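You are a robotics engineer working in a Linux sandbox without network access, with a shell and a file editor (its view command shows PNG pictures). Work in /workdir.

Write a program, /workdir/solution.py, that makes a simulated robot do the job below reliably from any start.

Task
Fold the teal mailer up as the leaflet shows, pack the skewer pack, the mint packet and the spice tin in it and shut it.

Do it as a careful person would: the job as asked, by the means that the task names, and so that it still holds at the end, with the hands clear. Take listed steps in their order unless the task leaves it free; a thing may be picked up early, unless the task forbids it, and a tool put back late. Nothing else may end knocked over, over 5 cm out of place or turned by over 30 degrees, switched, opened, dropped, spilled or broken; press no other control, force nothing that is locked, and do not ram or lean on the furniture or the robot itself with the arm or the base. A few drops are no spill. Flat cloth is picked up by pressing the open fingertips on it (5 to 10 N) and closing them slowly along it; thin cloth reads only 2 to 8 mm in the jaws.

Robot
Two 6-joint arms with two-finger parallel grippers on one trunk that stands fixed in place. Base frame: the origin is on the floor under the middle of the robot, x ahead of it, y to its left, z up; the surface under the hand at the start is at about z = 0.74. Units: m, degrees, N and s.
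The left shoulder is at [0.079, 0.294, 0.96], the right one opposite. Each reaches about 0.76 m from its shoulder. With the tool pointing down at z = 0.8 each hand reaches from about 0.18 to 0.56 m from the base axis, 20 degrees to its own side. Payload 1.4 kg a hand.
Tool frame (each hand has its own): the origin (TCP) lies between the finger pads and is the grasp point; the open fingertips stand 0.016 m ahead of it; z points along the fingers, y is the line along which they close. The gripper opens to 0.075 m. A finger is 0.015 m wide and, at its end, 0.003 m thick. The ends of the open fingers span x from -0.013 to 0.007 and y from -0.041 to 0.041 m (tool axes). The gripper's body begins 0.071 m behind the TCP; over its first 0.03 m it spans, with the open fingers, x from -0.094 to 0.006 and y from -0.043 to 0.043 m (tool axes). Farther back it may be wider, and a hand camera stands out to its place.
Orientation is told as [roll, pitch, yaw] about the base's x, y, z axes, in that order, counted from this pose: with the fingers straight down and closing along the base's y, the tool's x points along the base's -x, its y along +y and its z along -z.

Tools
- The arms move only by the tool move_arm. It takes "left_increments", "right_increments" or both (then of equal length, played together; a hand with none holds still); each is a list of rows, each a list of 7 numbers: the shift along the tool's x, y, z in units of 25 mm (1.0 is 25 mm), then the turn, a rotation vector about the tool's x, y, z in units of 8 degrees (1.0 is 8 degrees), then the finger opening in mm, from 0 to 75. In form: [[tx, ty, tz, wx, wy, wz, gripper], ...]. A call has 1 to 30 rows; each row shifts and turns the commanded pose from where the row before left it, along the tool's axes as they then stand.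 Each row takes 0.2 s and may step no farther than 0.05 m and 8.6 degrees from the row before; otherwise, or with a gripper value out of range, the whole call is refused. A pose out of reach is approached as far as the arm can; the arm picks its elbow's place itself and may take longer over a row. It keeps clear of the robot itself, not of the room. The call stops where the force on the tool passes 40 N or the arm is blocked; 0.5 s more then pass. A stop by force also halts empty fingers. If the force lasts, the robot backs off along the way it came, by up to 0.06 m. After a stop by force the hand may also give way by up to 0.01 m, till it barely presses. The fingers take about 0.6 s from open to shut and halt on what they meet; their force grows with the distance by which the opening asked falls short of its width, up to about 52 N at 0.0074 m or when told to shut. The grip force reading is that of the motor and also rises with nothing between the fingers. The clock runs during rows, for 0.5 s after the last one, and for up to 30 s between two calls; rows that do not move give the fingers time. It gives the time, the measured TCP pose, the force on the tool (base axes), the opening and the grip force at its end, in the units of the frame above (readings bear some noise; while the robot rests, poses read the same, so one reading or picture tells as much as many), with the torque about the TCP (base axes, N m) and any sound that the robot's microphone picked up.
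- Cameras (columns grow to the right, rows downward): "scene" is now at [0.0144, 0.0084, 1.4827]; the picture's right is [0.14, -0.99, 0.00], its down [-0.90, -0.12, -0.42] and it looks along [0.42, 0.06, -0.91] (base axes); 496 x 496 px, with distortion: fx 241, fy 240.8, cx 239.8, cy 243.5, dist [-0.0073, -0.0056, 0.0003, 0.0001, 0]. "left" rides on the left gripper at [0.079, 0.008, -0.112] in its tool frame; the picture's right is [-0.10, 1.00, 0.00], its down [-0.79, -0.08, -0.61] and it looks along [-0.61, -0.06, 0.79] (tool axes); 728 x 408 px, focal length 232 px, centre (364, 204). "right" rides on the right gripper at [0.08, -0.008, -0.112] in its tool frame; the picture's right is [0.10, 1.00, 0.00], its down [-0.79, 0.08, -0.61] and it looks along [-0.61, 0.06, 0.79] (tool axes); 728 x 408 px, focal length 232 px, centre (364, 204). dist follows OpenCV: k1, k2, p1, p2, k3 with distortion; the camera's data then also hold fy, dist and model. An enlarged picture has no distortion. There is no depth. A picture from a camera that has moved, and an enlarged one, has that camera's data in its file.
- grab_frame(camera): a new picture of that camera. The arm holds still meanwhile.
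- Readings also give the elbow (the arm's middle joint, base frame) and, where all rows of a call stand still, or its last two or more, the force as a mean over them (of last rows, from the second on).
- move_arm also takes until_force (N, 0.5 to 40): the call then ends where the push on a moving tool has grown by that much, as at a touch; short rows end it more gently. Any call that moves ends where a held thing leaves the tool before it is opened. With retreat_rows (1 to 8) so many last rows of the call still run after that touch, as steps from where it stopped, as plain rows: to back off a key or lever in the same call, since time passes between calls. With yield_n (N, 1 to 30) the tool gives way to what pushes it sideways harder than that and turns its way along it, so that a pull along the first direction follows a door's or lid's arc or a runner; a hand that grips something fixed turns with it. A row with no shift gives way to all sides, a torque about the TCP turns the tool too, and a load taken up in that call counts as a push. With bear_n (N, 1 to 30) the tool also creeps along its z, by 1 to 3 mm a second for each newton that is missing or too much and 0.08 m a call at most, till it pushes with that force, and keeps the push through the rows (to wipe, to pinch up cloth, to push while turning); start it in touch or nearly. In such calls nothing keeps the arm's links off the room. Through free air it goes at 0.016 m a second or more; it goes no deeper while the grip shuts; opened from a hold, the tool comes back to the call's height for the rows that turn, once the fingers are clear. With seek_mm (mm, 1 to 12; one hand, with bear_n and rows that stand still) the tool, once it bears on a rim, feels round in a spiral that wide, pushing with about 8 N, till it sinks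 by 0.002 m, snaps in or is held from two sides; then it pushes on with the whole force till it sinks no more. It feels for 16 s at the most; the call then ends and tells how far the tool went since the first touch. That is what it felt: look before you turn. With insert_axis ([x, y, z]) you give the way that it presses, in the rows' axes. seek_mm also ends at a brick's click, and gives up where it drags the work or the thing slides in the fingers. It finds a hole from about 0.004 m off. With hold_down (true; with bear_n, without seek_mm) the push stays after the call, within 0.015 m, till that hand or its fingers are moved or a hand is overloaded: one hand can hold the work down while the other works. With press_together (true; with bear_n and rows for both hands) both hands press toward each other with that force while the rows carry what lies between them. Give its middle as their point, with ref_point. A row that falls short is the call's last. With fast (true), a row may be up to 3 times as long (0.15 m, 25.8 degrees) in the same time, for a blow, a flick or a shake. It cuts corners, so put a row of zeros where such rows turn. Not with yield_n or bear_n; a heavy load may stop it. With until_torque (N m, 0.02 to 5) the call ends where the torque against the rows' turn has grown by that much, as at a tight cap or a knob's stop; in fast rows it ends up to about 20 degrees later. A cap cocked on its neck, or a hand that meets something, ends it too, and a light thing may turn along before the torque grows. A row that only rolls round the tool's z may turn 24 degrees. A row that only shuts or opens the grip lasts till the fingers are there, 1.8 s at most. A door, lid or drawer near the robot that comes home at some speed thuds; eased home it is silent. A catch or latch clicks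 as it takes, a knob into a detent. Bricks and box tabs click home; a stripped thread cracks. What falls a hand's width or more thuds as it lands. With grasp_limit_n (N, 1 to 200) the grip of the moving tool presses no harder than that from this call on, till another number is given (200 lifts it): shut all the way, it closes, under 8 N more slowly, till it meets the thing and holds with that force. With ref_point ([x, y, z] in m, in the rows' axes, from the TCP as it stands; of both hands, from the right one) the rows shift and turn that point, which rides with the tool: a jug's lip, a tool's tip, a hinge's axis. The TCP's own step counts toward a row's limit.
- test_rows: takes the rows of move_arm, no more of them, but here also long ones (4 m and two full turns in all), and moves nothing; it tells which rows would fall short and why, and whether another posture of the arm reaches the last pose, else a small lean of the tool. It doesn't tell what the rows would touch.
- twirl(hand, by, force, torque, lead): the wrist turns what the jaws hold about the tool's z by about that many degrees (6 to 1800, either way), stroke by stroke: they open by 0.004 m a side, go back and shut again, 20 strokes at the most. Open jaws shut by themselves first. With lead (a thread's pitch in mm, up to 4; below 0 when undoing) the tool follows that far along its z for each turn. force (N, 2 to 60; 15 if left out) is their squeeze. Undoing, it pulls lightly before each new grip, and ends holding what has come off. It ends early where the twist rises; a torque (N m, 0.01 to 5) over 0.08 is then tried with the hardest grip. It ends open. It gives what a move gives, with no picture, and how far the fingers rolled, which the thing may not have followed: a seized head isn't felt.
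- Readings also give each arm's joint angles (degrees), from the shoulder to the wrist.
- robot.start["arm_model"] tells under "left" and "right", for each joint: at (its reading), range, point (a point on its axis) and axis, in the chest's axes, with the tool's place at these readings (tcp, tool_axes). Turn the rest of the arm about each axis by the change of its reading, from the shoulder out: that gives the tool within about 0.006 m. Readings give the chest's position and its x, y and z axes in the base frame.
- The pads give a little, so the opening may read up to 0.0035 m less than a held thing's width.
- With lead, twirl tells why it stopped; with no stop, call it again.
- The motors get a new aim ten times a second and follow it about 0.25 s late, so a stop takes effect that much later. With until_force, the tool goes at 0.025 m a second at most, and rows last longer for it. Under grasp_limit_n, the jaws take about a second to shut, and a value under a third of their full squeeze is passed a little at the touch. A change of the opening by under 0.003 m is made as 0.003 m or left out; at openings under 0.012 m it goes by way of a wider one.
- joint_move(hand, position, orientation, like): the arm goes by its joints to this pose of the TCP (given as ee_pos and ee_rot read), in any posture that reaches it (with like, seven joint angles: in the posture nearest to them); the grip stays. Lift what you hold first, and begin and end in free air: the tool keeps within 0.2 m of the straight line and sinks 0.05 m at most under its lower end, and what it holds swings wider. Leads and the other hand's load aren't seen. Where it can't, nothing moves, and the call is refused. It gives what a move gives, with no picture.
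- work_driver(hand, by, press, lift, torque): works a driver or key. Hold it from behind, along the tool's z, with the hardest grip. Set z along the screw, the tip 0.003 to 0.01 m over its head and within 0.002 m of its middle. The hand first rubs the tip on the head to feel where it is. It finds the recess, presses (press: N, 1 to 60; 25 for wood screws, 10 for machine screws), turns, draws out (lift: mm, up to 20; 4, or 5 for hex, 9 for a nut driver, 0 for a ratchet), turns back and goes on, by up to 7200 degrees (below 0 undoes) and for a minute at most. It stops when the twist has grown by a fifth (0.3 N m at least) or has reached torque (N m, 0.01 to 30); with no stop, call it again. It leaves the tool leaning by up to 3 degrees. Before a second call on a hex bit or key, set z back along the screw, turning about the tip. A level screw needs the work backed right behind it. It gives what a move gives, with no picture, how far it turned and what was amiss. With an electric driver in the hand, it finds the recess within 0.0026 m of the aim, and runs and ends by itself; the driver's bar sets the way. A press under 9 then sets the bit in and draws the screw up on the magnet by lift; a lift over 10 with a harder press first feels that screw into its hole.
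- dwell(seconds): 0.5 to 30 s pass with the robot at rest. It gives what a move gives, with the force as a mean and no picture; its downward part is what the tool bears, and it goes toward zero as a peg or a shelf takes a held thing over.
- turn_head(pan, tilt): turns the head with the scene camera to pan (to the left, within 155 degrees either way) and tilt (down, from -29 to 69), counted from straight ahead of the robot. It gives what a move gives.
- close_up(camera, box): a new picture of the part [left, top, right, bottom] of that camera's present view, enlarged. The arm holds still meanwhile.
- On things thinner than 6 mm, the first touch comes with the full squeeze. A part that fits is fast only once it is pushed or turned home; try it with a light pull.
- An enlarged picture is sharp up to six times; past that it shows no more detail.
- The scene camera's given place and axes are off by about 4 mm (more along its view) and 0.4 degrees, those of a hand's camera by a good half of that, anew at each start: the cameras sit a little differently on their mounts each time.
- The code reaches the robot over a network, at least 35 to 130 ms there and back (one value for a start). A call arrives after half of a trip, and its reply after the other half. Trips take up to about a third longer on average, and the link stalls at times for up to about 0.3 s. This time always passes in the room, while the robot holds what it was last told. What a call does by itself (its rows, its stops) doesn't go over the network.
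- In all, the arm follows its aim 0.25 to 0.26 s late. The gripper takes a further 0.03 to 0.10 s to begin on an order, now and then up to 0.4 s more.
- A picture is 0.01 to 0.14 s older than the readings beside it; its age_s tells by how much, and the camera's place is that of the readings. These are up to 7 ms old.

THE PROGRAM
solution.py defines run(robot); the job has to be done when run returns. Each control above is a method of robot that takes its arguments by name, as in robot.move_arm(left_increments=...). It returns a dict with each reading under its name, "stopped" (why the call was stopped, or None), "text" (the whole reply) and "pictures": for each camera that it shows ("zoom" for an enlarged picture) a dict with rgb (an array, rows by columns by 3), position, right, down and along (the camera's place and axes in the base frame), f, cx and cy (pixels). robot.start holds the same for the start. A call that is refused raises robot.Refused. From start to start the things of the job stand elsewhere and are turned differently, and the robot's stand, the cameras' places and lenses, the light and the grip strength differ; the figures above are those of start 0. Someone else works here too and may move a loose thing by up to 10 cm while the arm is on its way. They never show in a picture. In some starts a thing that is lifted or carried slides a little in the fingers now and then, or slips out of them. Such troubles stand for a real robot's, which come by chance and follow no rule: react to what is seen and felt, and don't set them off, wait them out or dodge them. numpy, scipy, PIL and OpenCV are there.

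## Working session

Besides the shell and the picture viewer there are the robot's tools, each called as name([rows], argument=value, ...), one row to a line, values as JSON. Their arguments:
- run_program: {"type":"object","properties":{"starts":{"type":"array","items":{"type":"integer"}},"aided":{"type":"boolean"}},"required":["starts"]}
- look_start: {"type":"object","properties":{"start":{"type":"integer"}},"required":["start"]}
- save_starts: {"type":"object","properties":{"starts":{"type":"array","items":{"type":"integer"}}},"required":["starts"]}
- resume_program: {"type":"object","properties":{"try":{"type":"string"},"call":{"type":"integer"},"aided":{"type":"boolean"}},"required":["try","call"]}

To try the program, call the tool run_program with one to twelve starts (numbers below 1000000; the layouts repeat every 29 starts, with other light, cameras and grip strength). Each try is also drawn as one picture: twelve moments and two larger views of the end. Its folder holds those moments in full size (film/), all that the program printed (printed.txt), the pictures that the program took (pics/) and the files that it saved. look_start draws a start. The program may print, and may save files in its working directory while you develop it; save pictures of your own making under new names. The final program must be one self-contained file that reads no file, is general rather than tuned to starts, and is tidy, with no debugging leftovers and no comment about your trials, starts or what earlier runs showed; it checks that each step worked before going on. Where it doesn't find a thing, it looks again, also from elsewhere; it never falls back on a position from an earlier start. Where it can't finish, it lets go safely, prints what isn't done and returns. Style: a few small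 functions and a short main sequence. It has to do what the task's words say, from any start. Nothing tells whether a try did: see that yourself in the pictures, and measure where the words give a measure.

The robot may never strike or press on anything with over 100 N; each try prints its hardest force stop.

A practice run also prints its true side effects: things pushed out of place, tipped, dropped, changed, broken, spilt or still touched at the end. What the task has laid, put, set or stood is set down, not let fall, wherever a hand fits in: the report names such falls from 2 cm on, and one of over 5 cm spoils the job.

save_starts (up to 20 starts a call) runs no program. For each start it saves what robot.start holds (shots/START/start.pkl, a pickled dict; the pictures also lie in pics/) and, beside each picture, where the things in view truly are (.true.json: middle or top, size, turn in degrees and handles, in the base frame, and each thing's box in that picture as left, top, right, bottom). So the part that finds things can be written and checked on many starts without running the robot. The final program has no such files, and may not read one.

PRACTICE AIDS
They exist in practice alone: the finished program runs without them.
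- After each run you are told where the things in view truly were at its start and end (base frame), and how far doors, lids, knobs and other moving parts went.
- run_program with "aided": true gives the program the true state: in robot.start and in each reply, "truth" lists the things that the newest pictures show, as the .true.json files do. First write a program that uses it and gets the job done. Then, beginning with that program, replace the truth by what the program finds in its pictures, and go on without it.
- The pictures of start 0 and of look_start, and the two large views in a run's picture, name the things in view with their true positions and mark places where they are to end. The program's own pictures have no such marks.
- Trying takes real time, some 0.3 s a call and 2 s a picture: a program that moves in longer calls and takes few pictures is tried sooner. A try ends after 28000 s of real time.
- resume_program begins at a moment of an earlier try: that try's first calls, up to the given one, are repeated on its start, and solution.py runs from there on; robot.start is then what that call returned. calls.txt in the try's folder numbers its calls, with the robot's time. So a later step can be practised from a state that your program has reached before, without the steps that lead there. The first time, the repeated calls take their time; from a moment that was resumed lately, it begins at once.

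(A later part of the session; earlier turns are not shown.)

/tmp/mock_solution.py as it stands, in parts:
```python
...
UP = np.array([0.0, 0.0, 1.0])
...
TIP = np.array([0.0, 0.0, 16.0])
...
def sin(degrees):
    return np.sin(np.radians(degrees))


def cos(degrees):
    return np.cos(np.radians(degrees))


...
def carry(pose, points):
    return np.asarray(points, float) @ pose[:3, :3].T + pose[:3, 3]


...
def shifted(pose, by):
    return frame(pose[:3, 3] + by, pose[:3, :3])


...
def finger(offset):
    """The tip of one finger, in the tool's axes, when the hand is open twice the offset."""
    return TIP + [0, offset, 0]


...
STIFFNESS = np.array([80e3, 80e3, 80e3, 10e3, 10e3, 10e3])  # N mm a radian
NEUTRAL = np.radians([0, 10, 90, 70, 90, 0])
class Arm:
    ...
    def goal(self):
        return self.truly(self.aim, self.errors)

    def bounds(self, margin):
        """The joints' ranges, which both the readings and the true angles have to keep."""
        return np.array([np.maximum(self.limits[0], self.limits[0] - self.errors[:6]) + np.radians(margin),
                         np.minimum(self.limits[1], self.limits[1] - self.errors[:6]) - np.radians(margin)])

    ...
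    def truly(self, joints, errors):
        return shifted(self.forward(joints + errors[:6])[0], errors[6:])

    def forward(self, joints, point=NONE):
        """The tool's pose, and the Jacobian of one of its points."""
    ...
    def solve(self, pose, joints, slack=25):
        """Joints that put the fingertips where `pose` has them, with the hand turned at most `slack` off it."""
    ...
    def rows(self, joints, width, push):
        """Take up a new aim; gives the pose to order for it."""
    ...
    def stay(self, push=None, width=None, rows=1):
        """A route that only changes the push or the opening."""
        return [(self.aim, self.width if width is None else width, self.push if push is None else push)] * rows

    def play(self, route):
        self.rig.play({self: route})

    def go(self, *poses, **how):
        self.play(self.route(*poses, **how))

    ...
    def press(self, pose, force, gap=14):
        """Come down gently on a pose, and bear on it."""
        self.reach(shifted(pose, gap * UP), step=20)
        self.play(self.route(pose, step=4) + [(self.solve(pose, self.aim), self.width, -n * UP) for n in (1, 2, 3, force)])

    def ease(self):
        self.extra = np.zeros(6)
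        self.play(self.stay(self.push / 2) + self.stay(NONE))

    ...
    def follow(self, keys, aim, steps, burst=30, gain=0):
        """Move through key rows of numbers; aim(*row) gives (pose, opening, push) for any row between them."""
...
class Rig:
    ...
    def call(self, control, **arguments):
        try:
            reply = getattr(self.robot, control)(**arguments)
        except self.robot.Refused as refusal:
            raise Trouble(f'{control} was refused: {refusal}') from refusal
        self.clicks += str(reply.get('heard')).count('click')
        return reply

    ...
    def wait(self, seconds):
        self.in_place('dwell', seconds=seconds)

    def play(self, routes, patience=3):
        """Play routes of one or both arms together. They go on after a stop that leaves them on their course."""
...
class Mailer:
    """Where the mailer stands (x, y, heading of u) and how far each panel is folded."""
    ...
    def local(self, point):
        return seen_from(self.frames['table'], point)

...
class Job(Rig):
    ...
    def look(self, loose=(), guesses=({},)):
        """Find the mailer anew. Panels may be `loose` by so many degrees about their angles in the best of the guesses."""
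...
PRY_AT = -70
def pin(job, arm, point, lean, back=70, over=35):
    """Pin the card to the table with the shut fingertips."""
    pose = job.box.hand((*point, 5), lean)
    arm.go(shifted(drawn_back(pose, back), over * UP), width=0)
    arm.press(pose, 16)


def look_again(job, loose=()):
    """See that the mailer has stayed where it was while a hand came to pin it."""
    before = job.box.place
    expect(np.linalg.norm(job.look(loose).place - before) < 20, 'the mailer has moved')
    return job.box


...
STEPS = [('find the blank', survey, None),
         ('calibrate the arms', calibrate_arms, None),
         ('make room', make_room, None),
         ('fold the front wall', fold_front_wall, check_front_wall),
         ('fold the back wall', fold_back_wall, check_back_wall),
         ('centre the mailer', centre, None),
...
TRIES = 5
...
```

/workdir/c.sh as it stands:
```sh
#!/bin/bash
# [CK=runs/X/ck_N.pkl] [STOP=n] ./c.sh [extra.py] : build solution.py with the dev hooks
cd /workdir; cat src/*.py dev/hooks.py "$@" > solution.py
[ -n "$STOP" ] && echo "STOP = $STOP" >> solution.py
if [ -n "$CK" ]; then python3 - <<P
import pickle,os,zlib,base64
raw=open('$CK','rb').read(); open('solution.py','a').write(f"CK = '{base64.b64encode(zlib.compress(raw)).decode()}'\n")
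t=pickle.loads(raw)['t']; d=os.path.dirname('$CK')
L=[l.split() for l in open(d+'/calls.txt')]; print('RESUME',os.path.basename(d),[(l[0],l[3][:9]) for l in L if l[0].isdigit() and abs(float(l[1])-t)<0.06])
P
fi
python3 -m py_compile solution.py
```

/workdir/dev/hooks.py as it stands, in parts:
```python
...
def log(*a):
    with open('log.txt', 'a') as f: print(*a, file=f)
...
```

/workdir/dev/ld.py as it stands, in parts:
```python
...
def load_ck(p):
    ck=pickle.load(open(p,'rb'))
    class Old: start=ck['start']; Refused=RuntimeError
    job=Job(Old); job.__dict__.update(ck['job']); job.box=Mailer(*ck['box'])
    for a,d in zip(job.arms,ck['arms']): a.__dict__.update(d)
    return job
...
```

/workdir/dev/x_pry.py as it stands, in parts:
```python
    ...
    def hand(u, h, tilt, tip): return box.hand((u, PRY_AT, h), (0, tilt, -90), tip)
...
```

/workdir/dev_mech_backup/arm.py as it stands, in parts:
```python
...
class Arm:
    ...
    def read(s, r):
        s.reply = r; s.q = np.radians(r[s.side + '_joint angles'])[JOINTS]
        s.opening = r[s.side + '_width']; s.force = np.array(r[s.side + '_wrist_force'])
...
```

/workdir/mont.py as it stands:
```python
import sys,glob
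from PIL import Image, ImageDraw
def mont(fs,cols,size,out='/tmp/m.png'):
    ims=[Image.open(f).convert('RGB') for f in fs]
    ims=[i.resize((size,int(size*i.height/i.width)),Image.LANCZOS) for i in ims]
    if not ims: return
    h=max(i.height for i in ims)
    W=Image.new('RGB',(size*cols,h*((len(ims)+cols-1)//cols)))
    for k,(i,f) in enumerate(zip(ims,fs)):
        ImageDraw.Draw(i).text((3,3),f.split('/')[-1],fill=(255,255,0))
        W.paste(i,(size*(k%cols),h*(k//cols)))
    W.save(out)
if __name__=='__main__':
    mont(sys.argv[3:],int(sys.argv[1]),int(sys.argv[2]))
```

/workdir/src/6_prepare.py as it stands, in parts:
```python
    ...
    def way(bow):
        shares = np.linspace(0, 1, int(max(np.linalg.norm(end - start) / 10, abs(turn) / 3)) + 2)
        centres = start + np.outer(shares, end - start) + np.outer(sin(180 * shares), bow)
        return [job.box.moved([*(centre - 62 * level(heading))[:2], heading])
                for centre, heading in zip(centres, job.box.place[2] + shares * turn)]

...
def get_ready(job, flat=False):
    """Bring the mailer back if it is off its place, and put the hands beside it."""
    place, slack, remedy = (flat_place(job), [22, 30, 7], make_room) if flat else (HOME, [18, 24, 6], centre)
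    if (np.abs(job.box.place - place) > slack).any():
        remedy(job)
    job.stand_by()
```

```bash
cd /workdir && cat dev/ld.py | head -30; cat dev/f2.py | head -30
```

```text
import pickle,glob,sys,time
for f in sorted(glob.glob('/workdir/src/*.py')): exec(open(f).read())
np.set_printoptions(precision=1,suppress=True,linewidth=200)
def load_ck(p):
    ck=pickle.load(open(p,'rb'))
    class Old: start=ck['start']; Refused=RuntimeError
    job=Job(Old); job.__dict__.update(ck['job']); job.box=Mailer(*ck['box'])
    for a,d in zip(job.arms,ck['arms']): a.__dict__.update(d)
    return job
exec(open('/workdir/dev/geo2.py').read())
def box_gap(box,parts,skip=()):
    best=(99,'','')
    for k,X in parts.items():
        if k in skip or k=='l1': continue
        for n,p in PANELS.items():
            Y=seen_from(box.frame(n),X); d=np.hypot(np.maximum((Y[:,:2]@p.sides[:,:2].T+p.sides[:,2]).max(1),0),np.maximum(abs(Y[:,2]-1.5)-1.5,0)).min()
            if d<best[0]: best=(round(d),k,n)
    return best
import sys,glob,pickle,numpy as np,re
src=''.join(open(f).read() for f in sorted(glob.glob('/workdir/src/*.py'))); exec(src); exec(open('/workdir/dev/geo2.py').read())
np.set_printoptions(precision=0,suppress=True,linewidth=200)
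def load(d):
    ck=pickle.load(open(d+'/ck_3.pkl','rb'))
    class Old: start=ck['start']
    g=Rig(Old)
    for a,s in zip(g.arms,ck['arms']): a.__dict__.update(s)
    return g,Mailer(ck['box'][0])
def show(a,box,q,tag):
    P=arm_pts(a,q+a.errors[:6],0); P={k:v+a.errors[6:] for k,v in P.items()}
    hand={k:P[k] for k in ('finger','body','cam')}
    print(tag,np.degrees(q),{k:int(v[:,2].min()-740) for k,v in P.items() if k!='l1'},'self',round(gap({'l2':P['l2']},hand)[0]),gap({'l2':P['l2']},hand)[2],'tip',box.local(carry(a.truly(q,a.errors),TIP)),'z',a.truly(q,a.errors)[:3,2]*100)
if __name__=='__main__':
  g,box=load('runs/086_start11'); a=g.right
  for q in ([32,50,88,33,40,-50],[27,83,29,71,25,-54],[27,88,31,84,30,-58],[27,83,24,65,23,-46],[26,91,28,84,27,-52]): show(a,box,np.radians(q),'log')
  for d in ('086_start11','086_start2','086_start1'):
    g,box=load('runs/'+d); a=g.right; q=NEUTRAL
    for ang in np.linspace(62,155,21):
        q=a.solve(box.bent({'front':ang}).pinching('front',(-107,-50),47),q)
        if ang>120: show(a,box,q,f'{d[-2:]} {ang:.0f}')
```

```bash
cd /workdir && cat > dev/p2.py <<'E'
exec(open('dev/ld.py').read())
job=load_ck('runs/090_start20/ck_3.pkl'); a=job.right; box=Mailer([430,0,0]); pad=finger(15)
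q=NEUTRAL
def C(angle,tilt):
    global q
    p=box.hand((61.5-193*cos(angle),-70,193*sin(angle)),(0,tilt,-90),pad); q=a.solve(p,q); J=a.forward(q,TIP)[1][:3]
    return J@np.diag(1/STIFFNESS)@J.T
for ang,tilt,base,front,d in ((7,13,7,3,(-26,-14,-15)),(14,21,14,7,(-27,-14,-18)),(23,26,20,7,(-28,-14,-21)),(32,30,27,8,(-28,-13,-20)),(43,30,37,8,(-26,-11,-11))):
    c=C(ang,tilt); F=np.linalg.solve(c,np.array(d,float)); th=base+front
    print(ang,c.round(1).tolist(),'F on finger',F,'axial %.1f perp %.1f'%(-F[0]*cos(th)+F[2]*sin(th), -F[0]*sin(th)-F[2]*cos(th)))
E
python3 dev/p2.py
```

```text
7 [[6.2, 2.1, 1.8], [2.1, 7.7, 0.7], [1.8, 0.7, 2.0]] F on finger [-2.5 -0.7 -4.8] axial 1.7 perp 5.2
14 [[5.4, 1.8, 2.3], [1.8, 7.6, 0.9], [2.3, 0.9, 2.4]] F on finger [-2.9 -0.6 -4.5] axial 1.1 perp 5.3
23 [[4.9, 1.5, 2.4], [1.5, 7.4, 1.0], [2.4, 1.0, 2.8]] F on finger [-3.4 -0.6 -4.3] axial 1.0 perp 5.4
32 [[4.5, 1.3, 2.6], [1.3, 7.1, 1.0], [2.6, 1.0, 3.2]] F on finger [-4.8 -0.7 -2.2] axial 2.6 perp 4.5
43 [[4.6, 1.1, 2.6], [1.1, 6.9, 0.9], [2.6, 0.9, 3.6]] F on finger [-6.6 -0.8  2. ] axial 6.0 perp 3.3
```

```bash
cd /workdir && cat > dev/p2.py <<'E'
exec(open('dev/ld.py').read())
for run in ('090_start20','090_start9','090_start23'):
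  job=load_ck(f'runs/{run}/ck_3.pkl'); a=job.right; box=Mailer([430,0,0]); pad=finger(15)
  print(run,np.degrees(a.bounds(0.75)).round().tolist(),np.degrees(a.errors[:6]),np.degrees(a.friction).round(1).tolist())
  q=NEUTRAL
  for ang,tilt in ((0,8),(7,13),(14,21),(23,26),(32,30)):
    p=box.hand((61.5-193*cos(ang),-70,193*sin(ang)),(0,tilt,-90),pad); q=a.solve(p,q)
    F=box.way([9*cos(ang)+2*sin(ang),9/8,2*cos(ang)-9*sin(ang)])
    a.rows(q,30,F); print(ang,np.degrees(q),np.degrees(a.sent),carry(a.truly(a.sent,a.errors),TIP)-carry(a.goal,TIP), 'tilt',np.degrees(np.arcsin(a.goal[0,2])).round(1))
E
python3 dev/p2.py
```

```text
090_start20 [[-147.0, -87.0, 3.0, -86.0, 3.0, -116.0], [172.0, 117.0, 174.0, 87.0, 176.0, 117.0]] [ 0.3 -0.3  0.7 -0.8  1.7 -1.1] [[0.1, 0.5, 0.7, 1.2, 0.5, 0.6], [-0.5, -2.3, -1.0, -0.7, -0.6, -0.6]]
0 [ 49.3  36.3 111.6  27.3  94.4 -39.6] [ 48.2  35.4 110.1  17.5 100.9 -42.4] [58.8 23.5 21.2] tilt 8.0
7 [ 51.1  31.  114.5  26.8  98.5 -38.2] [ 49.9  27.6 113.1  17.1 104.8 -39.9] [58.3 27.6 39.4] tilt 13.0
14 [ 53.8  25.5 118.5  23.8 105.2 -36.7] [ 52.6  22.5 117.5  14.7 111.  -38.2] [48.4 23.4 38.3] tilt 21.0
23 [ 54.6  21.1 118.6  25.  109.3 -37. ] [ 53.4  18.6 118.   18.6 114.  -39.4] [35.7 12.9 31.7] tilt 26.0
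32 [ 54.3  18.1 117.2  26.6 112.4 -38.3] [ 52.5  16.1 115.3  21.  115.7 -40.4] [36.  13.1 33.9] tilt 30.0
090_start9 [[-147.0, -87.0, 3.0, -87.0, 3.0, -117.0], [171.0, 117.0, 174.0, 85.0, 176.0, 116.0]] [ 0.9 -0.4 -0.2  2.7  1.2  1. ] [[0.2, 0.9, 0.8, 1.2, 0.7, 0.6], [-0.2, -1.1, -1.3, -0.7, -1.0, -0.9]]
0 [ 50.4  33.8 115.2  23.9  95.1 -40. ] [ 49.3  33.3 113.8  14.2 101.8 -43.2] [57.  23.1 17.5] tilt 8.0
7 [ 52.3  28.5 117.7  23.9  99.2 -38.5] [ 51.2  26.3 116.5  14.3 105.8 -40.2] [54.5 25.6 30.3] tilt 13.0
14 [ 55.2  23.1 121.3  21.5 106.1 -36.8] [ 54.   21.3 120.4  12.7 112.1 -38.3] [44.8 21.2 29.2] tilt 21.0
23 [ 56.   18.7 121.2  23.1 110.4 -37. ] [ 54.9  17.4 118.6  17.  115.2 -39.8] [40.1 21.2 32.9] tilt 26.0
32 [ 55.7  15.7 119.6  25.  113.5 -38.4] [ 54.2  14.9 117.4  19.7 116.9 -40.8] [33.3 14.6 26.8] tilt 30.0
090_start23 [[-147.0, -87.0, 3.0, -87.0, 3.0, -117.0], [172.0, 117.0, 174.0, 87.0, 177.0, 116.0]] [ 0.2  0.2  0.5 -0.6 -0.1  1.3] [[0.2, 0.5, 1.3, 0.9, 0.6, 0.6], [-0.2, -2.6, -0.4, -1.0, -0.5, -0.9]]
0 [ 51.2  35.5 113.4  26.   96.4 -40.2] [ 50.1  34.6 112.6  16.3 103.2 -43.3] [55.6 20.8 18. ] tilt 8.0
7 [ 53.1  30.2 116.2  25.8 100.5 -38.7] [ 51.9  26.6 115.5  16.1 107.1 -40.4] [55.4 26.  37.3] tilt 13.0
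14 [ 55.9  24.8 120.   23.1 107.4 -37. ] [ 54.7  21.6 119.6  14.2 113.4 -38.5] [45.4 21.6 35.9] tilt 21.0
23 [ 56.7  20.4 120.   24.7 111.6 -37.3] [ 55.6  17.6 120.   18.3 116.4 -40. ] [33.3 10.9 29.6] tilt 26.0
32 [ 56.4  17.3 118.6  26.4 114.8 -38.6] [ 54.9  15.  117.3  20.8 118.1 -41. ] [32.4 13.5 31.8] tilt 30.0
```

```bash
cd /workdir && ls runs/091_start20 runs/091_start20/pics | head -60; grep -a "TRIAL\|RESULT\|follow" runs/091_start20/log.txt | sed 's/ q[-0-9,]* sent[-0-9,]*//; s/follow:314<_trial:[0-9]*//' | cut -c1-120 | head -70
```

```text
runs/091_start20:
calls.txt
ck_3.pkl
film
film.png
log.txt
pics
printed.txt
solution.py

runs/091_start20/pics:
249_zoom.json
249_zoom.png
257_zoom.json
257_zoom.png
259_zoom.json
259_zoom.png
263_zoom.json
263_zoom.png
272_zoom.json
272_zoom.png
281_zoom.json
281_zoom.png
283_zoom.json
283_zoom.png
286_zoom.json
286_zoom.png
296_zoom.json
296_zoom.png
303_zoom.json
303_zoom.png
305_zoom.json
305_zoom.png
308_zoom.json
308_zoom.png
318_zoom.json
318_zoom.png
337_zoom.json
337_zoom.png
357_zoom.json
357_zoom.png
379_zoom.json
379_zoom.png
400_zoom.json
400_zoom.png
420_zoom.json
420_zoom.png
TRIAL 8 0 0 9 2
  339  R p-112,-71,31 e4,-1,4 w31 F-1,4,-2 | front=3 back=7 base=7
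  342  R p-106,-71,62 e4,-1,4 w31 F-1,4,-2 | front=7 back=14 x=432 base=14
  344  R p-74,-62,94 e29,8,17 w30 F-1,-1,-4 | front=-1 back=0 x=430 base=0
RESULT 8 0 0 9 2 -> 0
  347  R p-109,-67,16 e5,3,-2 w30 F-5,-6,1 |
TRIAL 8 6 8 9 2
  367  R p-111,-62,31 e6,0,4 w31 F-1,4,-2 | front=3 back=6 y=2 base=6
  370  R p-75,-49,82 e36,13,24 w30 F1,3,-3 | front=0 back=0 base=0
  372  R p-67,-49,102 e37,14,24 w30 F4,4,-3 |
RESULT 8 6 8 9 2 -> 0
  375  R p-113,-62,20 e2,0,2 w30 F-4,-4,2 |
TRIAL 8 -6 -8 9 2
  395  R p-113,-78,27 e3,0,0 w31 F-1,5,-3 | front=2 back=6 x=432 base=6
  398  R p-109,-77,56 e2,0,-1 w31 F-2,5,-3 | front=6 back=12 base=12
  400  R p-68,-58,94 e36,19,17 w30 F0,0,-5 | front=0 back=0 base=0
RESULT 8 -6 -8 9 2 -> 0
  402  R p-109,-74,16 e7,4,-2 w30 F-6,-5,2 |
TRIAL 2 0 0 9 2
  422  R p-51,-41,53 e64,29,27 w30 F8,5,-2 | yaw=2
  425  R p-63,-49,87 e47,21,29 w30 F5,5,-1 |
  427  R p-62,-50,104 e42,20,27 w30 F5,4,-3 |
RESULT 2 0 0 9 2 -> 0
  429  R p-114,-73,20 e1,-3,1 w30 F-6,-4,1 |
TRIAL 8 0 0 6.5 2
  449  R p-112,-70,30 e3,0,4 w30 F1,5,-4 | front=3 back=7 base=7
  452  R p-84,-58,76 e26,12,19 w30 F1,2,-2 | front=0 back=0 base=0
  454  R p-74,-57,96 e29,13,19 w30 F2,3,-3 |
RESULT 8 0 0 6.5 2 -> 0
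  457  R p-114,-74,16 e0,-4,-2 w30 F-4,-5,0 |
TRIAL 8 0 0 9 2
  479  R p-111,-71,26 e5,-1,0 w31 F-1,4,-2 | front=2 back=6 x=434 y=0 base=6
  481  R p-107,-72,56 e3,-2,-1 w31 F-1,5,-2 | front=6 back=12 base=12
  483  R p-74,-61,91 e29,9,15 w30 F1,5,-3 | front=-1 back=0 base=0
RESULT 8 0 0 9 2 -> 0
  486  R p-114,-72,18 e0,-2,0 w30 F-6,-5,1 |
TRIAL 14 0 0 9 2
  507  R p-110,-67,31 e5,3,3 w31 F-2,4,-2 | front=3 back=6 base=6
  510  R p-105,-67,61 e5,3,4 w31 F-2,3,-3 | front=7 back=13 x=437 base=13
  512  R p-73,-58,94 e30,12,17 w30 F1,3,-3 | front=-1 back=0 x=435 base=0
RESULT 14 0 0 9 2 -> 0
  514  R p-114,-72,19 e0,-2,1 w30 F-5,-5,2 |
TRIAL 2 6 8 9 4
  535  R p-47,-34,59 e69,28,33 w30 F7,4,-2 | y=-2
  538  R p-60,-42,95 e51,21,37 w30 F6,5,-3 |
  540  R p-59,-44,112 e45,19,34 w30 F6,5,-2 |
RESULT 2 6 8 9 4 -> 0
  542  R p-115,-63,17 e0,-2,-2 w30 F-6,-4,1 |
TRIAL 8 0 0 12 2
  563  R p-102,-72,33 e14,-2,6 w30 F0,0,0 | front=3 back=7 x=447 y=0 yaw=5 base=7  STOP stopped in row 10 (right hand): 
  564 relax:384<follow:314 | front=0 back=0 base=0
  564 relax:384<follow:314 |
  566 relax:388<follow:314 L p98,-1,3 e-4,-1,-2 w0 F-1,1,11 |
TROUBLE the arm stopped: stopped in row 10 (right hand): the arm was blocked (hand on something outside); the commanded 
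```

```bash
cd /workdir && grep -aH "ERRORS" runs/0[89]*/log.txt | sed 's/.*_start\([0-9]*\).*edge/\1/' | sort -n | uniq | awk '{printf "%s:%s ", $1, substr($2 $3 $4,1,12)}' | fold -w 200; echo; cat src/6_prepare.py
```

```text
0:204.0 1:296.0 2:204.0 3:284.0 4:196.0 5:236.0 6:204.0 7:208.0 8:288.0 9:196.0 10:288.0 11:240.0 12:196.0 13:208.0 13:212.0 14:332.0 15:204.0 16:288.0 16:292.0 17:200.0 18:200.0 19:192.0 20:236.0 21:
244.0 22:292.0 23:248.0 24:336.0 25:292.0 26:192.0 27:252.0 28:292.0 


# ---------------------------------------------------------------- making room

HOME = np.array([432.0, 0.0, 0.0])  # where both hands work best on the mailer
HANDS_ROOM = [(-130, -330, 0), (-130, 330, 0), (80, 330, 0), (80, -330, 0)]


def footprint(*boxes, margin=0):
    shape = stencil([box.corners(name) for box in boxes for name in PANELS])
    return cv2.dilate(shape, np.ones((1 + 2 * int(margin / CELL),) * 2))


def clash(a, b):
    return np.count_nonzero(a & b)


def outward(arm, points):
    """How far from the arm's shoulder points lie, and in which direction."""
    way = np.asarray(points)[..., :2] - arm.pivots[0, :2]
    return np.linalg.norm(way, axis=-1), bearing(way.T).T


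def slide(job, tracks):
    """Press fingertips on a flat thing and slide it slowly along with them; `tracks` gives each arm's points.

    The finger with the longer way to go presses harder."""
    poses, routes = {}, {}
    ways = {arm: np.linalg.norm(np.diff(track, axis=0), axis=1).sum() for arm, track in tracks.items()}
    for arm, track in tracks.items():
        far, heading = outward(arm, track)
        tilt = np.interp(far.max(), [440, 550, 700], [5, 22, 52])
        lean = leaning(heading.mean(), tilt, 80 * arm.side * (tilt > 25 or len(tracks) == 1))
        points = np.vstack([np.linspace(a, b, 3, endpoint=False) for a, b in zip(track, track[1:])] + [track[-1]])
        poses[arm], arm.width = [tool(point, *lean) for point in points], 0
    job.play({arm: arm.swing(arm.solve(shifted(poses[arm][0], 110 * UP), NEUTRAL)) for arm in tracks})
    for arm in tracks:
        force = 4 + 5.5 * ways[arm] / max(ways.values())
        arm.press(poses[arm][0], force, 18)
        joints, routes[arm] = arm.aim, []
        for pose, ahead in zip(poses[arm], np.gradient([carry(pose, TIP) for pose in poses[arm]], axis=0)):
            joints = arm.solve(pose, joints)
            routes[arm].append((joints, 0, force * (0.55 * ahead / (np.linalg.norm(ahead) + 0.2) - UP)))
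    with suppress(Trouble):  # a finger that drops off an edge can stop the arm
        job.play(routes)
    for arm in tracks:
        arm.lift()
    job.stand_back()


def parking_spot(job, name, arm, taken):
    """The nearest spot for one of the goods that is free and within the arm's easy reach."""
    place = job.goods[name]
    others = stencil([outline_of(other, where, 22) for other, where in job.goods.items() if other != name])
    unfit, in_the_way = taken | others | ~job.table, others | footprint(job.box)

    def cost(spot):
        there = [*spot, place[2]]
        way = cv2.convexHull(np.float32([*outline_of(name, place), *outline_of(name, there)])[:, :2].copy())[:, 0]
        awkward = max(0, outward(arm, spot)[0] - 440, 265 - spot[0], 360 - np.hypot(spot[0], max(0, abs(spot[1]) - 280)))
        return (10 * clash(stencil([outline_of(name, there, 10)]), unfit) + 2 * clash(stencil([way]), in_the_way)
                + 10 * awkward + np.linalg.norm(spot - place[:2]))

    spots = [np.array([x, arm.side * y]) for x in range(280, 500, 15) for y in range(160, 620, 15)]
    best = min(spots, key=cost)
    return best if cost(best) < cost(place[:2]) - 120 else None


def park(job, name, taken):
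    """Slide one of the goods off the taken part of the table and into reach; gives the arm on its side."""
    for _ in range(8):
        place = job.find(name)
        arm = job.left if place[1] > job.box.place[1] else job.right
        spot = parking_spot(job, name, arm, taken)
        if spot is None:
            return arm
        ends = [(*point, TABLE + GOODS[name][2] - 5) for point in (place[:2], spot)]
        slide(job, {arm: np.linspace(*ends, int(np.linalg.norm(spot - place[:2]) / 14) + 2)})
    raise Trouble(f'the {name} does not go out of the way')


def obstacles(job):
    return (~job.table & (CHART[..., 0] > job.edge + 60)) | (CHART[..., 0] < 110)


def hindrance(job, place, margin):
    """How badly the blank lies there for folding: near obstacles, or with its front edge just at the table's."""
    box = Mailer(place)
    inside = box.point((-131.5, PRY_AT, 0))[0] - job.edge
    return 10 * clash(footprint(box, margin=margin), obstacles(job)) + 300 * (-6 - margin < inside < 14 + margin)


def flat_place(job):
    """Where the flat blank is to lie, with its lid away from the robot."""
    def cost(place):
        x, y, heading = place
        return hindrance(job, place, 12) + 3 * abs(x - 425 + y / 4) + y + 8 * abs(heading - y / 16)

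    return np.array(min(product(range(385, 441, 5), range(0, 131, 10), range(0, 11, 2)), key=cost))


def way_to(job, place):
    """The blank at short steps from where it lies to `place`, on a bow that passes the obstacles."""
    start, end = job.box.point((62, 0, 0)), job.box.moved(place).point((62, 0, 0))
    turn, blocked = wrapped(place[2] - job.box.place[2]), obstacles(job)

    def way(bow):
        shares = np.linspace(0, 1, int(max(np.linalg.norm(end - start) / 10, abs(turn) / 3)) + 2)
        centres = start + np.outer(shares, end - start) + np.outer(sin(180 * shares), bow)
        return [job.box.moved([*(centre - 62 * level(heading))[:2], heading])
                for centre, heading in zip(centres, job.box.place[2] + shares * turn)]

    return way(min(product((0, -35, -70), (0, 40, 80, 120), [0]),
                   key=lambda bow: 5 * clash(footprint(*way(bow), margin=8), blocked) + np.linalg.norm(bow)))


def free_card(box):
    """Points well inside the panels that lie flat, and well away from those that stand."""
    lying = [box.corners(name) for name in PANELS if box.corners(name)[:, 2].max() < TABLE + 14]
    standing = [box.corners(name) for name in PANELS if box.corners(name)[:, 2].max() >= TABLE + 14]
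    free = cv2.erode(stencil(lying), np.ones((9, 9))) > cv2.dilate(stencil(standing), np.ones((33, 33)))
    points = np.array([*product(range(-115, 310, 20), range(-230, 231, 20), [CARD - 1])])
    return points[sample(free, cells(box.point(points))) > 0.5]


def longest_stroke(job, way):
    """Tracks of two fingertips, far apart, that slide the mailer as far as they can along a way."""
    contacts = free_card(way[0])
    tracks = np.array([box.point(contacts) for box in way])
    room = CELL * sample(cv2.distanceTransform(np.uint8(~obstacles(job)), cv2.DIST_L2, 3), cells(tracks))
    far, heading = np.swapaxes([outward(arm, tracks) for arm in job.arms], 0, 1)
    fit = (230 < far) & (far < 600) & (np.abs(heading) < 50) & (tracks[..., 0] > max(295, job.edge + 30)) & (room > 60)
    apart = np.linalg.norm(contacts[:, None] - contacts, axis=2)
    fit = fit[0, :, :, None] & fit[1, :, None] & (tracks[:, :, None, 1] - tracks[:, None, :, 1] > 190) & (apart > 280)
    fit = np.logical_and.accumulate(fit)
    strain = (fit * np.maximum(far[0, :, :, None], far[1, :, None])).max(0)
    pair = np.unravel_index(np.argmax(fit.sum(0) + np.minimum(apart, 380) / 100 - np.maximum(strain - 440, 0) ** 2 / 1500), apart.shape)
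    count = fit[:, pair[0], pair[1]].sum()
    expect(count > 1, 'the blank is out of reach')
    return {arm: tracks[:count, contact] for arm, contact in zip(job.arms, pair)}


def shove(job, way):
    """Slide the flat blank along a way, as far as one stroke goes."""
    tracks = longest_stroke(job, way)
    slide(job, tracks)
    job.box = way[int(0.7 * len(tracks[job.left]))]


def haul(job, way):
    """Pinch the standing front wall from above, and lead the mailer along a way by it."""
    arm = job.left if way[0].place[1] > way[-1].place[1] else job.right
    poses = [box.pinching('front', (-112, 0), -25 * arm.side, arm.side) for box in way]
    arm.width = 40
    arm.play(arm.swing(arm.solve(shifted(drawn_back(poses[0], 60), [0, 90 * arm.side, 30]), NEUTRAL)))
    arm.go(drawn_back(poses[0], 60))
    arm.reach(drawn_back(poses[0], 26))
    arm.reach(poses[0], step=8)
    arm.pinch('front wall')
    arm.reach(*poses[1:], step=6)
    job.box = way[-1]
    arm.let_go()
    arm.go(shifted(arm.goal, [0, 90 * arm.side, 30]))
    job.stand_back()


def bring(job, place, good_enough):
    """Slide the goods aside and the mailer to a place."""
    job.stand_back()
    for _ in range(20):
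        job.look()
        way = way_to(job, place)
        taken = footprint(*way[1:], margin=12) | stencil([box.point(HANDS_ROOM) for box in (way[-1], Mailer(HOME))])
        for name in job.unpacked:
            with suppress(Trouble):  # the card may hide it for now
                job.find(name)
        for name in list(job.goods):
            park(job, name, taken)
        if good_enough(job.look().place):
            return
        (haul if job.box.angles['front'] > 55 else shove)(job, way_to(job, place))
    raise Trouble('the mailer does not go to its place')


def make_room(job):
    place = flat_place(job)
    bring(job, place, lambda now: (np.abs(now - place) < [10, 15, 3]).all() and hindrance(job, now, 4) <= hindrance(job, place, 12))


def centre(job):
    bring(job, HOME, lambda now: (np.abs(now - HOME) < [10, 14, 3]).all())


def get_ready(job, flat=False):
    """Bring the mailer back if it is off its place, and put the hands beside it."""
    place, slack, remedy = (flat_place(job), [22, 30, 7], make_room) if flat else (HOME, [18, 24, 6], centre)
    if (np.abs(job.box.place - place) > slack).any():
        remedy(job)
    job.stand_by()
```

```bash
cd /workdir && sed -n '/^def _trial/,$p' runs/091_start20/solution.py | cut -c1-260; sed -n 40,140p src/1_geometry.py
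```

```text
def _trial(job, tilt0, side, yaw, force, press=2, shots=False):
    (left, right), box = job.arms, job.box
    pad = finger(15) + [6 * np.sign(side), 0, 0]
    def hand(u, h, tilt, tip):
        p = box.hand((u, PRY_AT, h), (0, tilt, -90), tip); c = carry(p, tip)
        return hinged(c, np.radians(yaw) * UP) @ hinged(c, np.radians(side) * box.way([1, 0, 0])) @ p
    def edge(angle, tilt, deep, inward, up):
        return hand(61.5 - 193 * cos(angle), floor + 193 * sin(angle), tilt, pad - deep * UP), 30, box.way([inward * cos(angle) + up * sin(angle), inward / 8, up * cos(angle) - inward * sin(angle)])
    def shot():
        if shots: job.call('close_up', camera='right', box=[290, 130, 440, 280])
    log('TRIAL', tilt0, side, yaw, force, press)
    right.go(hand(-146, 40, tilt0, pad), width=30); right.press(hand(-141, 2, tilt0, pad), 3)
    floor, down = max(box.local(carry(right.pose, pad))[2], -4), left.push
    right.go(edge(0, tilt0, 0, 0, 0)[0], push=box.way([2, 0, -press]), step=3)
    job.play({right: right.stay(edge(0, tilt0, 0, force, -press)[2]), left: left.stay(down - box.way([2.5, 0, 0]))}); shot()
    right.follow([(0, tilt0, 0, force, -1), (1.5, tilt0, 0, force, 1.5), (4, tilt0 + 2, 0, force, 2), (7, tilt0 + 5, .3, force, 2)], edge, [1, 2, 2, 9, 1.2], burst=12); shot()
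    right.follow([(7, tilt0 + 5, .3, force, 2), (15, 22, 1, force, 2), (22, 26, 2, force, 2)], edge, [1, 2, 2, 9, 1.2], burst=10); shot()
    log('RESULT', tilt0, side, yaw, force, press, '->', round(TR.get('base', 0)))
    left.play(left.stay(down))
    right.follow([(22, 26, 2, 3, 0), (6, 14, 6, 0, 0)], edge, [4, 4, 2, 9, 1.2])
    right.go(shifted(right.goal, box.way([-20, 0, 0])), shifted(right.goal, box.way([-20, 0, 35])), step=25)
    right.go(hand(-118, 45, 8, pad)); right.go(hand(-118, 3, 8, pad), push=-3 * UP, step=8); job.wait(3); right.ease(); right.go(hand(-125, 40, 8, pad)); job.look()

def _exp(job):
    get_ready(job, flat=True); pin(job, job.left, (108, 0), (-80, 44, -40)); look_again(job)
    for t in TRIALS: _trial(job, *t)
STEPS[3] = ('exp', _exp, None); TRIES = 1
TRIALS = [(8, 0, 0, 9, 2, True), (8, 6, 8, 9, 2, True), (8, -6, -8, 9, 2, True), (2, 0, 0, 9), (8, 0, 0, 6.5), (8, 0, 0, 9), (14, 0, 0, 9), (2, 6, 8, 9, 4), (8, 0, 0, 12)]
STOP = 4
CK = 'eJztmXtcVMUewBd5+MDMrLxQqWiWhogLAopmc3zkmgj4SCuVi8tyYFdhF/chD7HWF4KtCngw85mClJqPNCvCPGvlIzUzX6iZYWiGLxBNM1/3nDO7uOCKeMfr7/4x348fd3dmzpzffGd+M2cXs1ueu49MYhLX0eKi4cJcLS5GTsEYCvYI/GhxNxiVeiMn1jY0GHVJSWwsF2FxM7IpRu7tow1kMqMmkY029PCR+8ubJLBxxmiWjU7SCQWj5P6BQc
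    return np.cos(np.radians(degrees))


def level(heading):
    return np.array([cos(heading), sin(heading), 0.0])


def bearing(vector):
    return np.degrees(np.arctan2(vector[1], vector[0]))


def wrapped(angle, period=360):
    return (angle + period / 2) % period - period / 2


def turning(vector):
    return cv2.Rodrigues(np.array(vector, float))[0]


def turn_of(axes):
    return Rotation.from_matrix(axes).as_rotvec()


def frame(origin, axes=np.eye(3)):
    pose = np.eye(4)
    pose[:3, :3], pose[:3, 3] = axes, origin
    return pose


def hinged(point, vector):
    """The turn by a rotation vector about a point."""
    axes = turning(vector)
    return frame(point - axes @ point, axes)


def nudge(six):
    return frame(six[:3], turning(six[3:]))


def carry(pose, points):
    return np.asarray(points, float) @ pose[:3, :3].T + pose[:3, 3]


def seen_from(pose, points):
    return (np.asarray(points, float) - pose[:3, 3]) @ pose[:3, :3]


def shifted(pose, by):
    return frame(pose[:3, 3] + by, pose[:3, :3])


def drawn_back(pose, by):
    return shifted(pose, -by * pose[:3, 2])


def step_between(a, b):
    """Shift and rotation vector from pose a to pose b, in a's axes."""
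    return seen_from(a, b[:3, 3]), turn_of(a[:3, :3].T @ b[:3, :3])


def line(a, b, step, turn, least=1):
    """Poses from a (left out) to b, at most step and turn apart."""
    shift, vector = step_between(a, b)
    count = int(np.ceil(max(least, np.linalg.norm(shift) / step, np.degrees(np.linalg.norm(vector)) / turn)))
    return [a @ nudge(np.r_[shift, vector] * i / count) for i in range(1, count + 1)]


def tool(point, along, camera, tip=TIP):
    """The pose with the tool's point `tip` at `point`, the fingers along `along`, the camera's side toward `camera`."""
    z = np.array(along, float) / np.linalg.norm(along)
    x = np.array(camera, float) - z * (z @ camera)
    x /= np.linalg.norm(x)
    axes = np.array([x, np.cross(z, x), z]).T
    return frame(point - axes @ tip, axes)


def finger(offset):
    """The tip of one finger, in the tool's axes, when the hand is open twice the offset."""
    return TIP + [0, offset, 0]


def leaning(heading, tilt, roll):
    """Finger and camera directions of a hand tilted from straight down toward `heading`; at no roll the camera trails."""
    ahead = level(heading)
    trailing = -cos(tilt) * ahead - sin(tilt) * UP
    return sin(tilt) * ahead - cos(tilt) * UP, cos(roll) * trailing + sin(roll) * level(heading + 90)


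def sided(side, heading, tilt, roll):
    """A lean given for the left hand (side 1), mirrored for the right one (side -1)."""
    return side * heading, tilt, side * roll
```

```bash
cd /workdir && python3 mont.py 4 330 runs/091_start20/pics/{249,257,259,263,272,281,283,286}_zoom.png
```

```text
(no output)
```

View /tmp/m.png

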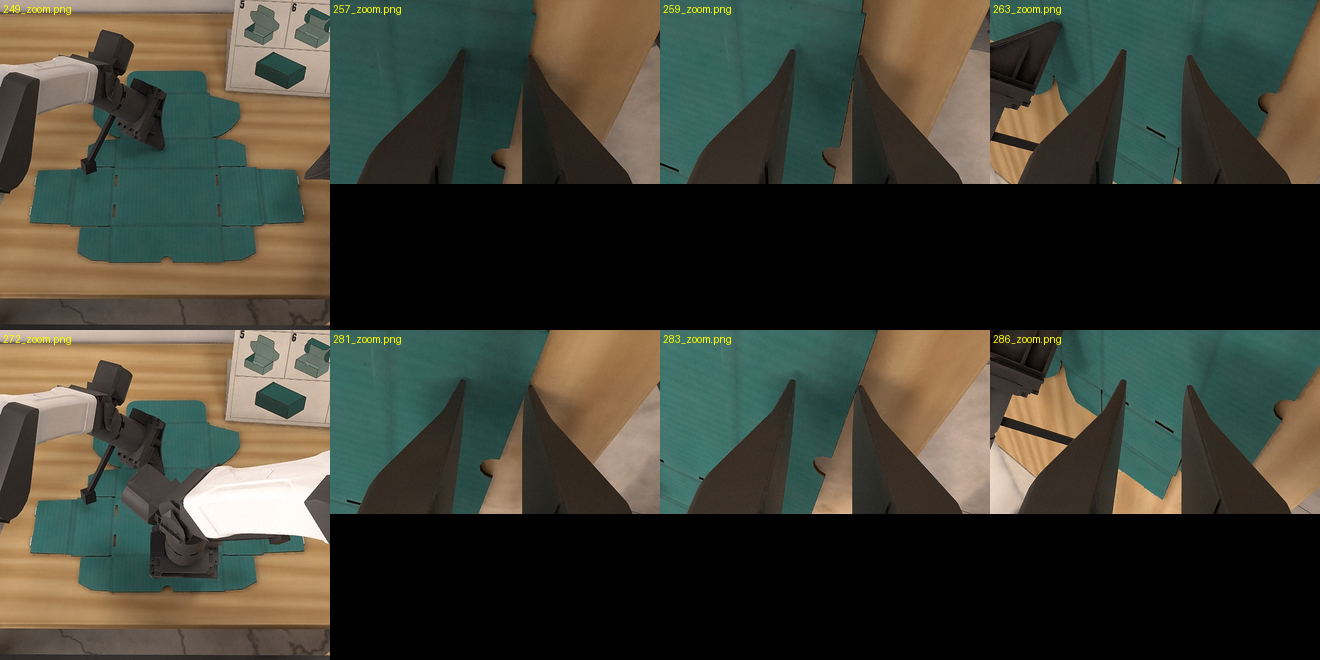

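```bash
cd /workdir
grep -a "STOP\|TROUBLE" runs/091_start20/log.txt | cut -c1-420
cat > dev/x_pry.py <<'E'

def _trial(job, name, force, brace, tilts=(8, 10, 22, 30), roll=-90, width=30):
    (left, right), box = job.arms, job.box
    pad = finger(width / 2)
    def hand(u, h, tilt, tip): return box.hand((u, PRY_AT, h), (0, tilt, roll), tip)
    def edge(angle, tilt, deep, inward, up):
        return hand(61.5 - 193 * cos(angle), floor + 193 * sin(angle), tilt, pad - deep * UP), width, box.way([inward * cos(angle) + up * sin(angle), inward / 8, up * cos(angle) - inward * sin(angle)])
    log('TRIAL', name); t0, t4, t15, t30 = tilts
    right.go(hand(-146, 40, t0, pad), width=width); right.press(hand(-141, 2, t0, pad), 3)
    floor, down = max(box.local(carry(right.pose, pad))[2], -4), left.push
    right.go(edge(0, t0, 0, 0, 0)[0], push=box.way([2, 0, -2]), step=3)
    job.play({right: right.stay(edge(0, t0, 0, 8, -2)[2]) + right.stay(edge(0, t0, 0, force, -2)[2]), left: left.stay(down - box.way([2.5, 0, 0])) + left.stay(down - box.way([brace, brace / 3, 0]))})
    try:
        right.follow([(0, t0, 0, force, -1), (1.5, t0, 0, force, 1.5), (4, t4, 0, force, 2), (11, t4 + (t15 - t4) * 7 / 11, .6, force, 2)], edge, [1, 2, 2, 9, 1.2], burst=20)
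        keys = [(a, np.interp(a, [4, 15, 30], [t4, t15, t30]), np.interp(a, [4, 15, 30], [0, 1, 4]), force, 2) for a in (11, 15, 18, 21, 24, 27)]
        for pair in zip(keys, keys[1:]):
            right.follow(pair, edge, [1.1, 2, 2, 9, 1.2]); job.call('close_up', camera='right', box=[350, 140, 430, 200])
            if TR['base'] < 3: break
        log('RESULT', name, '->', pair[1][0], round(TR.get('base', 0)))
        left.play(left.stay(down))
        right.follow([(*pair[1][:3], 3, 0), (6, 14, 6, 0, 0)], edge, [4, 4, 2, 9, 1.2])
    except Trouble:
        left.play(left.stay(down))
    right.go(shifted(right.goal, box.way([-20, 0, 0])), shifted(right.goal, box.way([-20, 0, 35])), step=25)
    right.go(hand(-118, 45, 8, pad)); right.go(hand(-118, 3, 8, pad), push=-3 * UP, step=8); job.wait(3); right.ease(); right.go(hand(-125, 40, 8, pad)); job.look()

def _exp(job):
    get_ready(job, flat=True); pin(job, job.left, (108, 0), (-80, 44, -40)); look_again(job)
    for t in TRIALS: _trial(job, *t)
STEPS[3] = ('exp', _exp, None); TRIES = 1
TRIALS = [('9', 9, 3.5), ('9 neg', 9, 3.5, (-6, -8, -22, -36), -90, 0), ('9 roll', 9, 3.5, (-10, -4, 26, 30), -90, 0), ('9 steep', 9, 3.5, (8, 8, 8, 8)), ('11', 11, 6), ('12.5', 12.5, 7), ('11 early', 11, 6, (8, 14, 30, 30))]
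E
CK=runs/090_start20/ck_3.pkl STOP=4 ./c.sh dev/x_pry.py
```

```text
  563 follow:314<_trial:1841 R p-102,-72,33 e14,-2,6 w30 F0,0,0 | front=3 back=7 x=447 y=0 yaw=5 base=7  STOP stopped in row 10 (right hand): the arm was blocked (hand on something outside); the commanded pose is now the measured one
TROUBLE the arm stopped: stopped in row 10 (right hand): the arm was blocked (hand on something outside); the commanded pose is now the measured one follow:314<_trial:1841
RESUME 090_start20 [('205', 'move_arm')]
```

resume_program(try="090_start20", call=205, aided=true)

```text
start 20: the program ran to its end; ended at 481 s after 131 calls; force stops 0; side effects: none; picture: runs/094_start20/film.png
truly, at the start (base frame, m): teal mailer middle [0.445, 0.09, 0.741], turned 33.0 degrees; skewer pack middle [0.363, -0.249, 0.748], turned -176.0 degrees; teal mailer inside top [0.442, 0.094, 0.743], turned 33.0 degrees; mint packet middle [0.613, 0.369, 0.748], turned -121.0 degrees; spice tin middle [0.453, 0.491, 0.748], turned -149.0 degrees; teal mailer left inner wall middle [0.262, -0.026, 0.741], turned to 0.0 degrees (shut 90.0, open 0.0); teal mailer left wall top middle [0.295, -0.005, 0.741], turned to 0.0 degrees (shut 90.0, open 0.0); teal mailer left outer wall middle [0.327, 0.015, 0.741], turned to 0.0 degrees (shut 90.0, open 0.0); teal mailer left front ear middle [0.388, -0.059, 0.741], turned to -0.0 degrees (shut 90.0, open 0.0); teal mailer left back ear middle [0.286, 0.102, 0.741], turned to 0.0 degrees (shut 90.0, open 0.0); teal mailer left lid wing middle [0.241, 0.189, 0.741], turned to 0.0 degrees (shut 90.0, open 0.0); teal mailer front wall middle [0.497, 0.009, 0.741], turned to 0.0 degrees (shut 90.0, open 0.0);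 teal mailer back wall middle [0.392, 0.172, 0.741], turned to -0.0 degrees (shut 90.0, open 0.0); teal mailer tuck flap middle [0.292, 0.33, 0.741], turned to -0.0 degrees (shut 90.0, open 0.0); teal mailer lid middle [0.341, 0.252, 0.741], turned to -0.0 degrees (shut 90.0, open 0.0); teal mailer right lid wing middle [0.441, 0.317, 0.741], turned to 0.0 degrees (shut 90.0, open 0.0)
truly, at the end (base frame, m): teal mailer middle [0.435, -0.001, 0.745], turned -87.0 degrees; skewer pack middle [0.361, -0.368, 0.748], turned -176.0 degrees; teal mailer inside top [0.439, -0.001, 0.746], turned -87.0 degrees; mint packet middle [0.322, 0.469, 0.748], turned -121.0 degrees; spice tin middle [0.405, 0.576, 0.748], turned -178.0 degrees
truly, parts that move: teal mailer left inner wall turns from 90 (shut) to 0 (open) degrees: 0 at the start, 0 to 0.2 on the way, 0.2 at the end; teal mailer left wall top turns from 90 (shut) to 0 (open) degrees: 0 at the start, 0 to 0.4 on the way, 0.2 at the end; teal mailer left outer wall turns from 90 (shut) to 0 (open) degrees: 0 at the start, 0 to 1.2 on the way, 0.5 at the end; teal mailer left front ear turns from 90 (shut) to 0 (open) degrees: -0 at the start, -0 to 0.1 on the way, 0 at the end; teal mailer left back ear turns from 90 (shut) to 0 (open) degrees: 0 at the start, 0 to 0.1 on the way, 0.1 at the end; teal mailer left lid wing turns from 90 (shut) to 0 (open) degrees: 0 at the start, 0 to 0.2 on the way, 0.2 at the end; teal mailer front wall turns from 90 (shut) to 0 (open) degrees: 0 at the start, -1.2 to 9.1 on the way, -0.6 at the end; teal mailer back wall turns from 90 (shut) to 0 (open) degrees: -0 at the start, -0 to 26.8 on the way, 3.4 at the end
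the arm stopped: stopped in row 3 (left hand): the arm was blocked (hand on something outside); the commanded pose is now the measured one
Not done: exp, fold the back wall, centre the mailer, fold the left ears, fold the right ears, square the walls up, lock the left wall, lock the right wall, pack the skewer pack, pack the mint packet, pack the spice tin, fold the tuck flap, fold the left wing, fold the right wing, shut the lid
```

```bash
cd /workdir && grep -a "TRIAL\|RESULT\|follow\|STOP" runs/094_start20/log.txt | sed 's/ q[-0-9,]* sent[-0-9,]*//; s/follow:314<_trial:[0-9]*//' | cut -c1-170 | head -70; ls runs/094_start20/pics/*.png | tr '\n' ' ' | sed 's/runs.094_start20.pics.//g'
```

```text
TRIAL 9
  340  R p-110,-71,44 e3,-1,4 w31 F-2,4,-2 | front=5 back=10 base=10
  342  R p-108,-70,58 e3,0,3 w31 F-1,5,-2 | back=13 x=431 base=13
  343  R p-79,-59,83 e29,11,19 w30 F-2,1,-4 | front=-1 back=0 x=429 base=0
RESULT 9 -> 18 0
  345  R p-113,-71,17 e1,-1,0 w30 F-5,-5,1 |
TRIAL 9 neg
  369  R p-126,-75,35 e2,-5,-1 w0 F-17,-8,2 | front=5 back=9 x=432 y=2 base=9
  370  R p-123,-75,48 e2,-5,-1 w0 F-18,-8,2 | front=7 back=12 base=12
  372  R p-120,-75,57 e3,-5,-1 w0 F-18,-7,2 | back=14 base=14
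  373  R p-118,-75,64 e2,-5,-2 w0 F-19,-8,1 | front=9 back=16 x=434 base=16
  374  R p-114,-75,74 e2,-5,-2 w0 F-19,-8,2 | back=19 base=19
  375  R p-112,-75,79 e0,-5,-5 w0 F-3,3,-2 |
RESULT 9 neg -> 27 20
  379  R p-132,-75,16 e-3,-5,2 w0 F4,5,-2 | front=0 back=2 x=431 base=2
TRIAL 9 roll
  403  R p-125,-72,40 e3,-2,5 w0 F-3,4,-1 | front=3 back=13 x=433 base=13
  405  R p-121,-73,54 e4,-3,5 w0 F-3,4,-1 | back=16 base=16
  406  R p-116,-73,63 e5,-3,5 w0 F-8,-2,-3 | front=6 back=18 x=435 base=18
  408  R p-114,-73,70 e4,-3,3 w0 F-9,-3,-4 | back=20 yaw=2 base=21
  409  R p-109,-74,79 e4,-4,4 w0 F-10,-3,-4 | back=23 x=437 base=24
  410  R p-104,-74,88 e5,-4,4 w0 F-9,-3,-4 | back=26 base=27
RESULT 9 roll -> 27 27
  413  R p-132,-74,12 e-3,-4,-2 w0 F-5,-4,3 | front=1 back=6 x=432 base=6
TRIAL 9 steep
  434  R p-109,-66,38 e4,4,1 w31 F-9,-1,-4 | back=11 x=435 y=0 base=11
  436  R p-106,-66,52 e4,4,2 w31 F-9,-1,-4 | front=2 back=15 base=15
  437  R p-103,-66,62 e4,4,3 w31 F-10,-2,-3 | back=17 base=17
  438  R p-101,-67,69 e3,3,0 w31 F-9,-1,-4 | front=4 back=19 x=437 base=19
  439  R p-96,-67,79 e3,3,1 w31 F-11,-1,-3 | back=22 base=22
  441  R p-93,-67,86 e2,3,0 w31 F-11,-1,-3 | front=6 back=24 x=439 base=24
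RESULT 9 steep -> 27 24
  443  R p-116,-69,17 e-2,1,0 w30 F1,0,4 | front=1 back=6 x=434 base=6
TRIAL 11
  460 _trial:1836<_exp:1853 L p104,0,6 e3,0,1 w0 F4,-1,2 R p-119,-67,2 e-2,3,0 w30 F0,0,1 |   STOP stopped in row 3 (left hand): the arm was blocked (hand on something ou
249_zoom.png 260_zoom.png 262_zoom.png 272_zoom.png 285_zoom.png 287_zoom.png 289_zoom.png 291_zoom.png 293_zoom.png 303_zoom.png 315_zoom.png 317_zoom.png 319_zoom.png 321_zoom.png 324_zoom.png 333_zoom.png 343_zoom.png 345_zoom.png 347_zoom.png 349_zoom.png 351_zoom.png 360_zoom.png 
```

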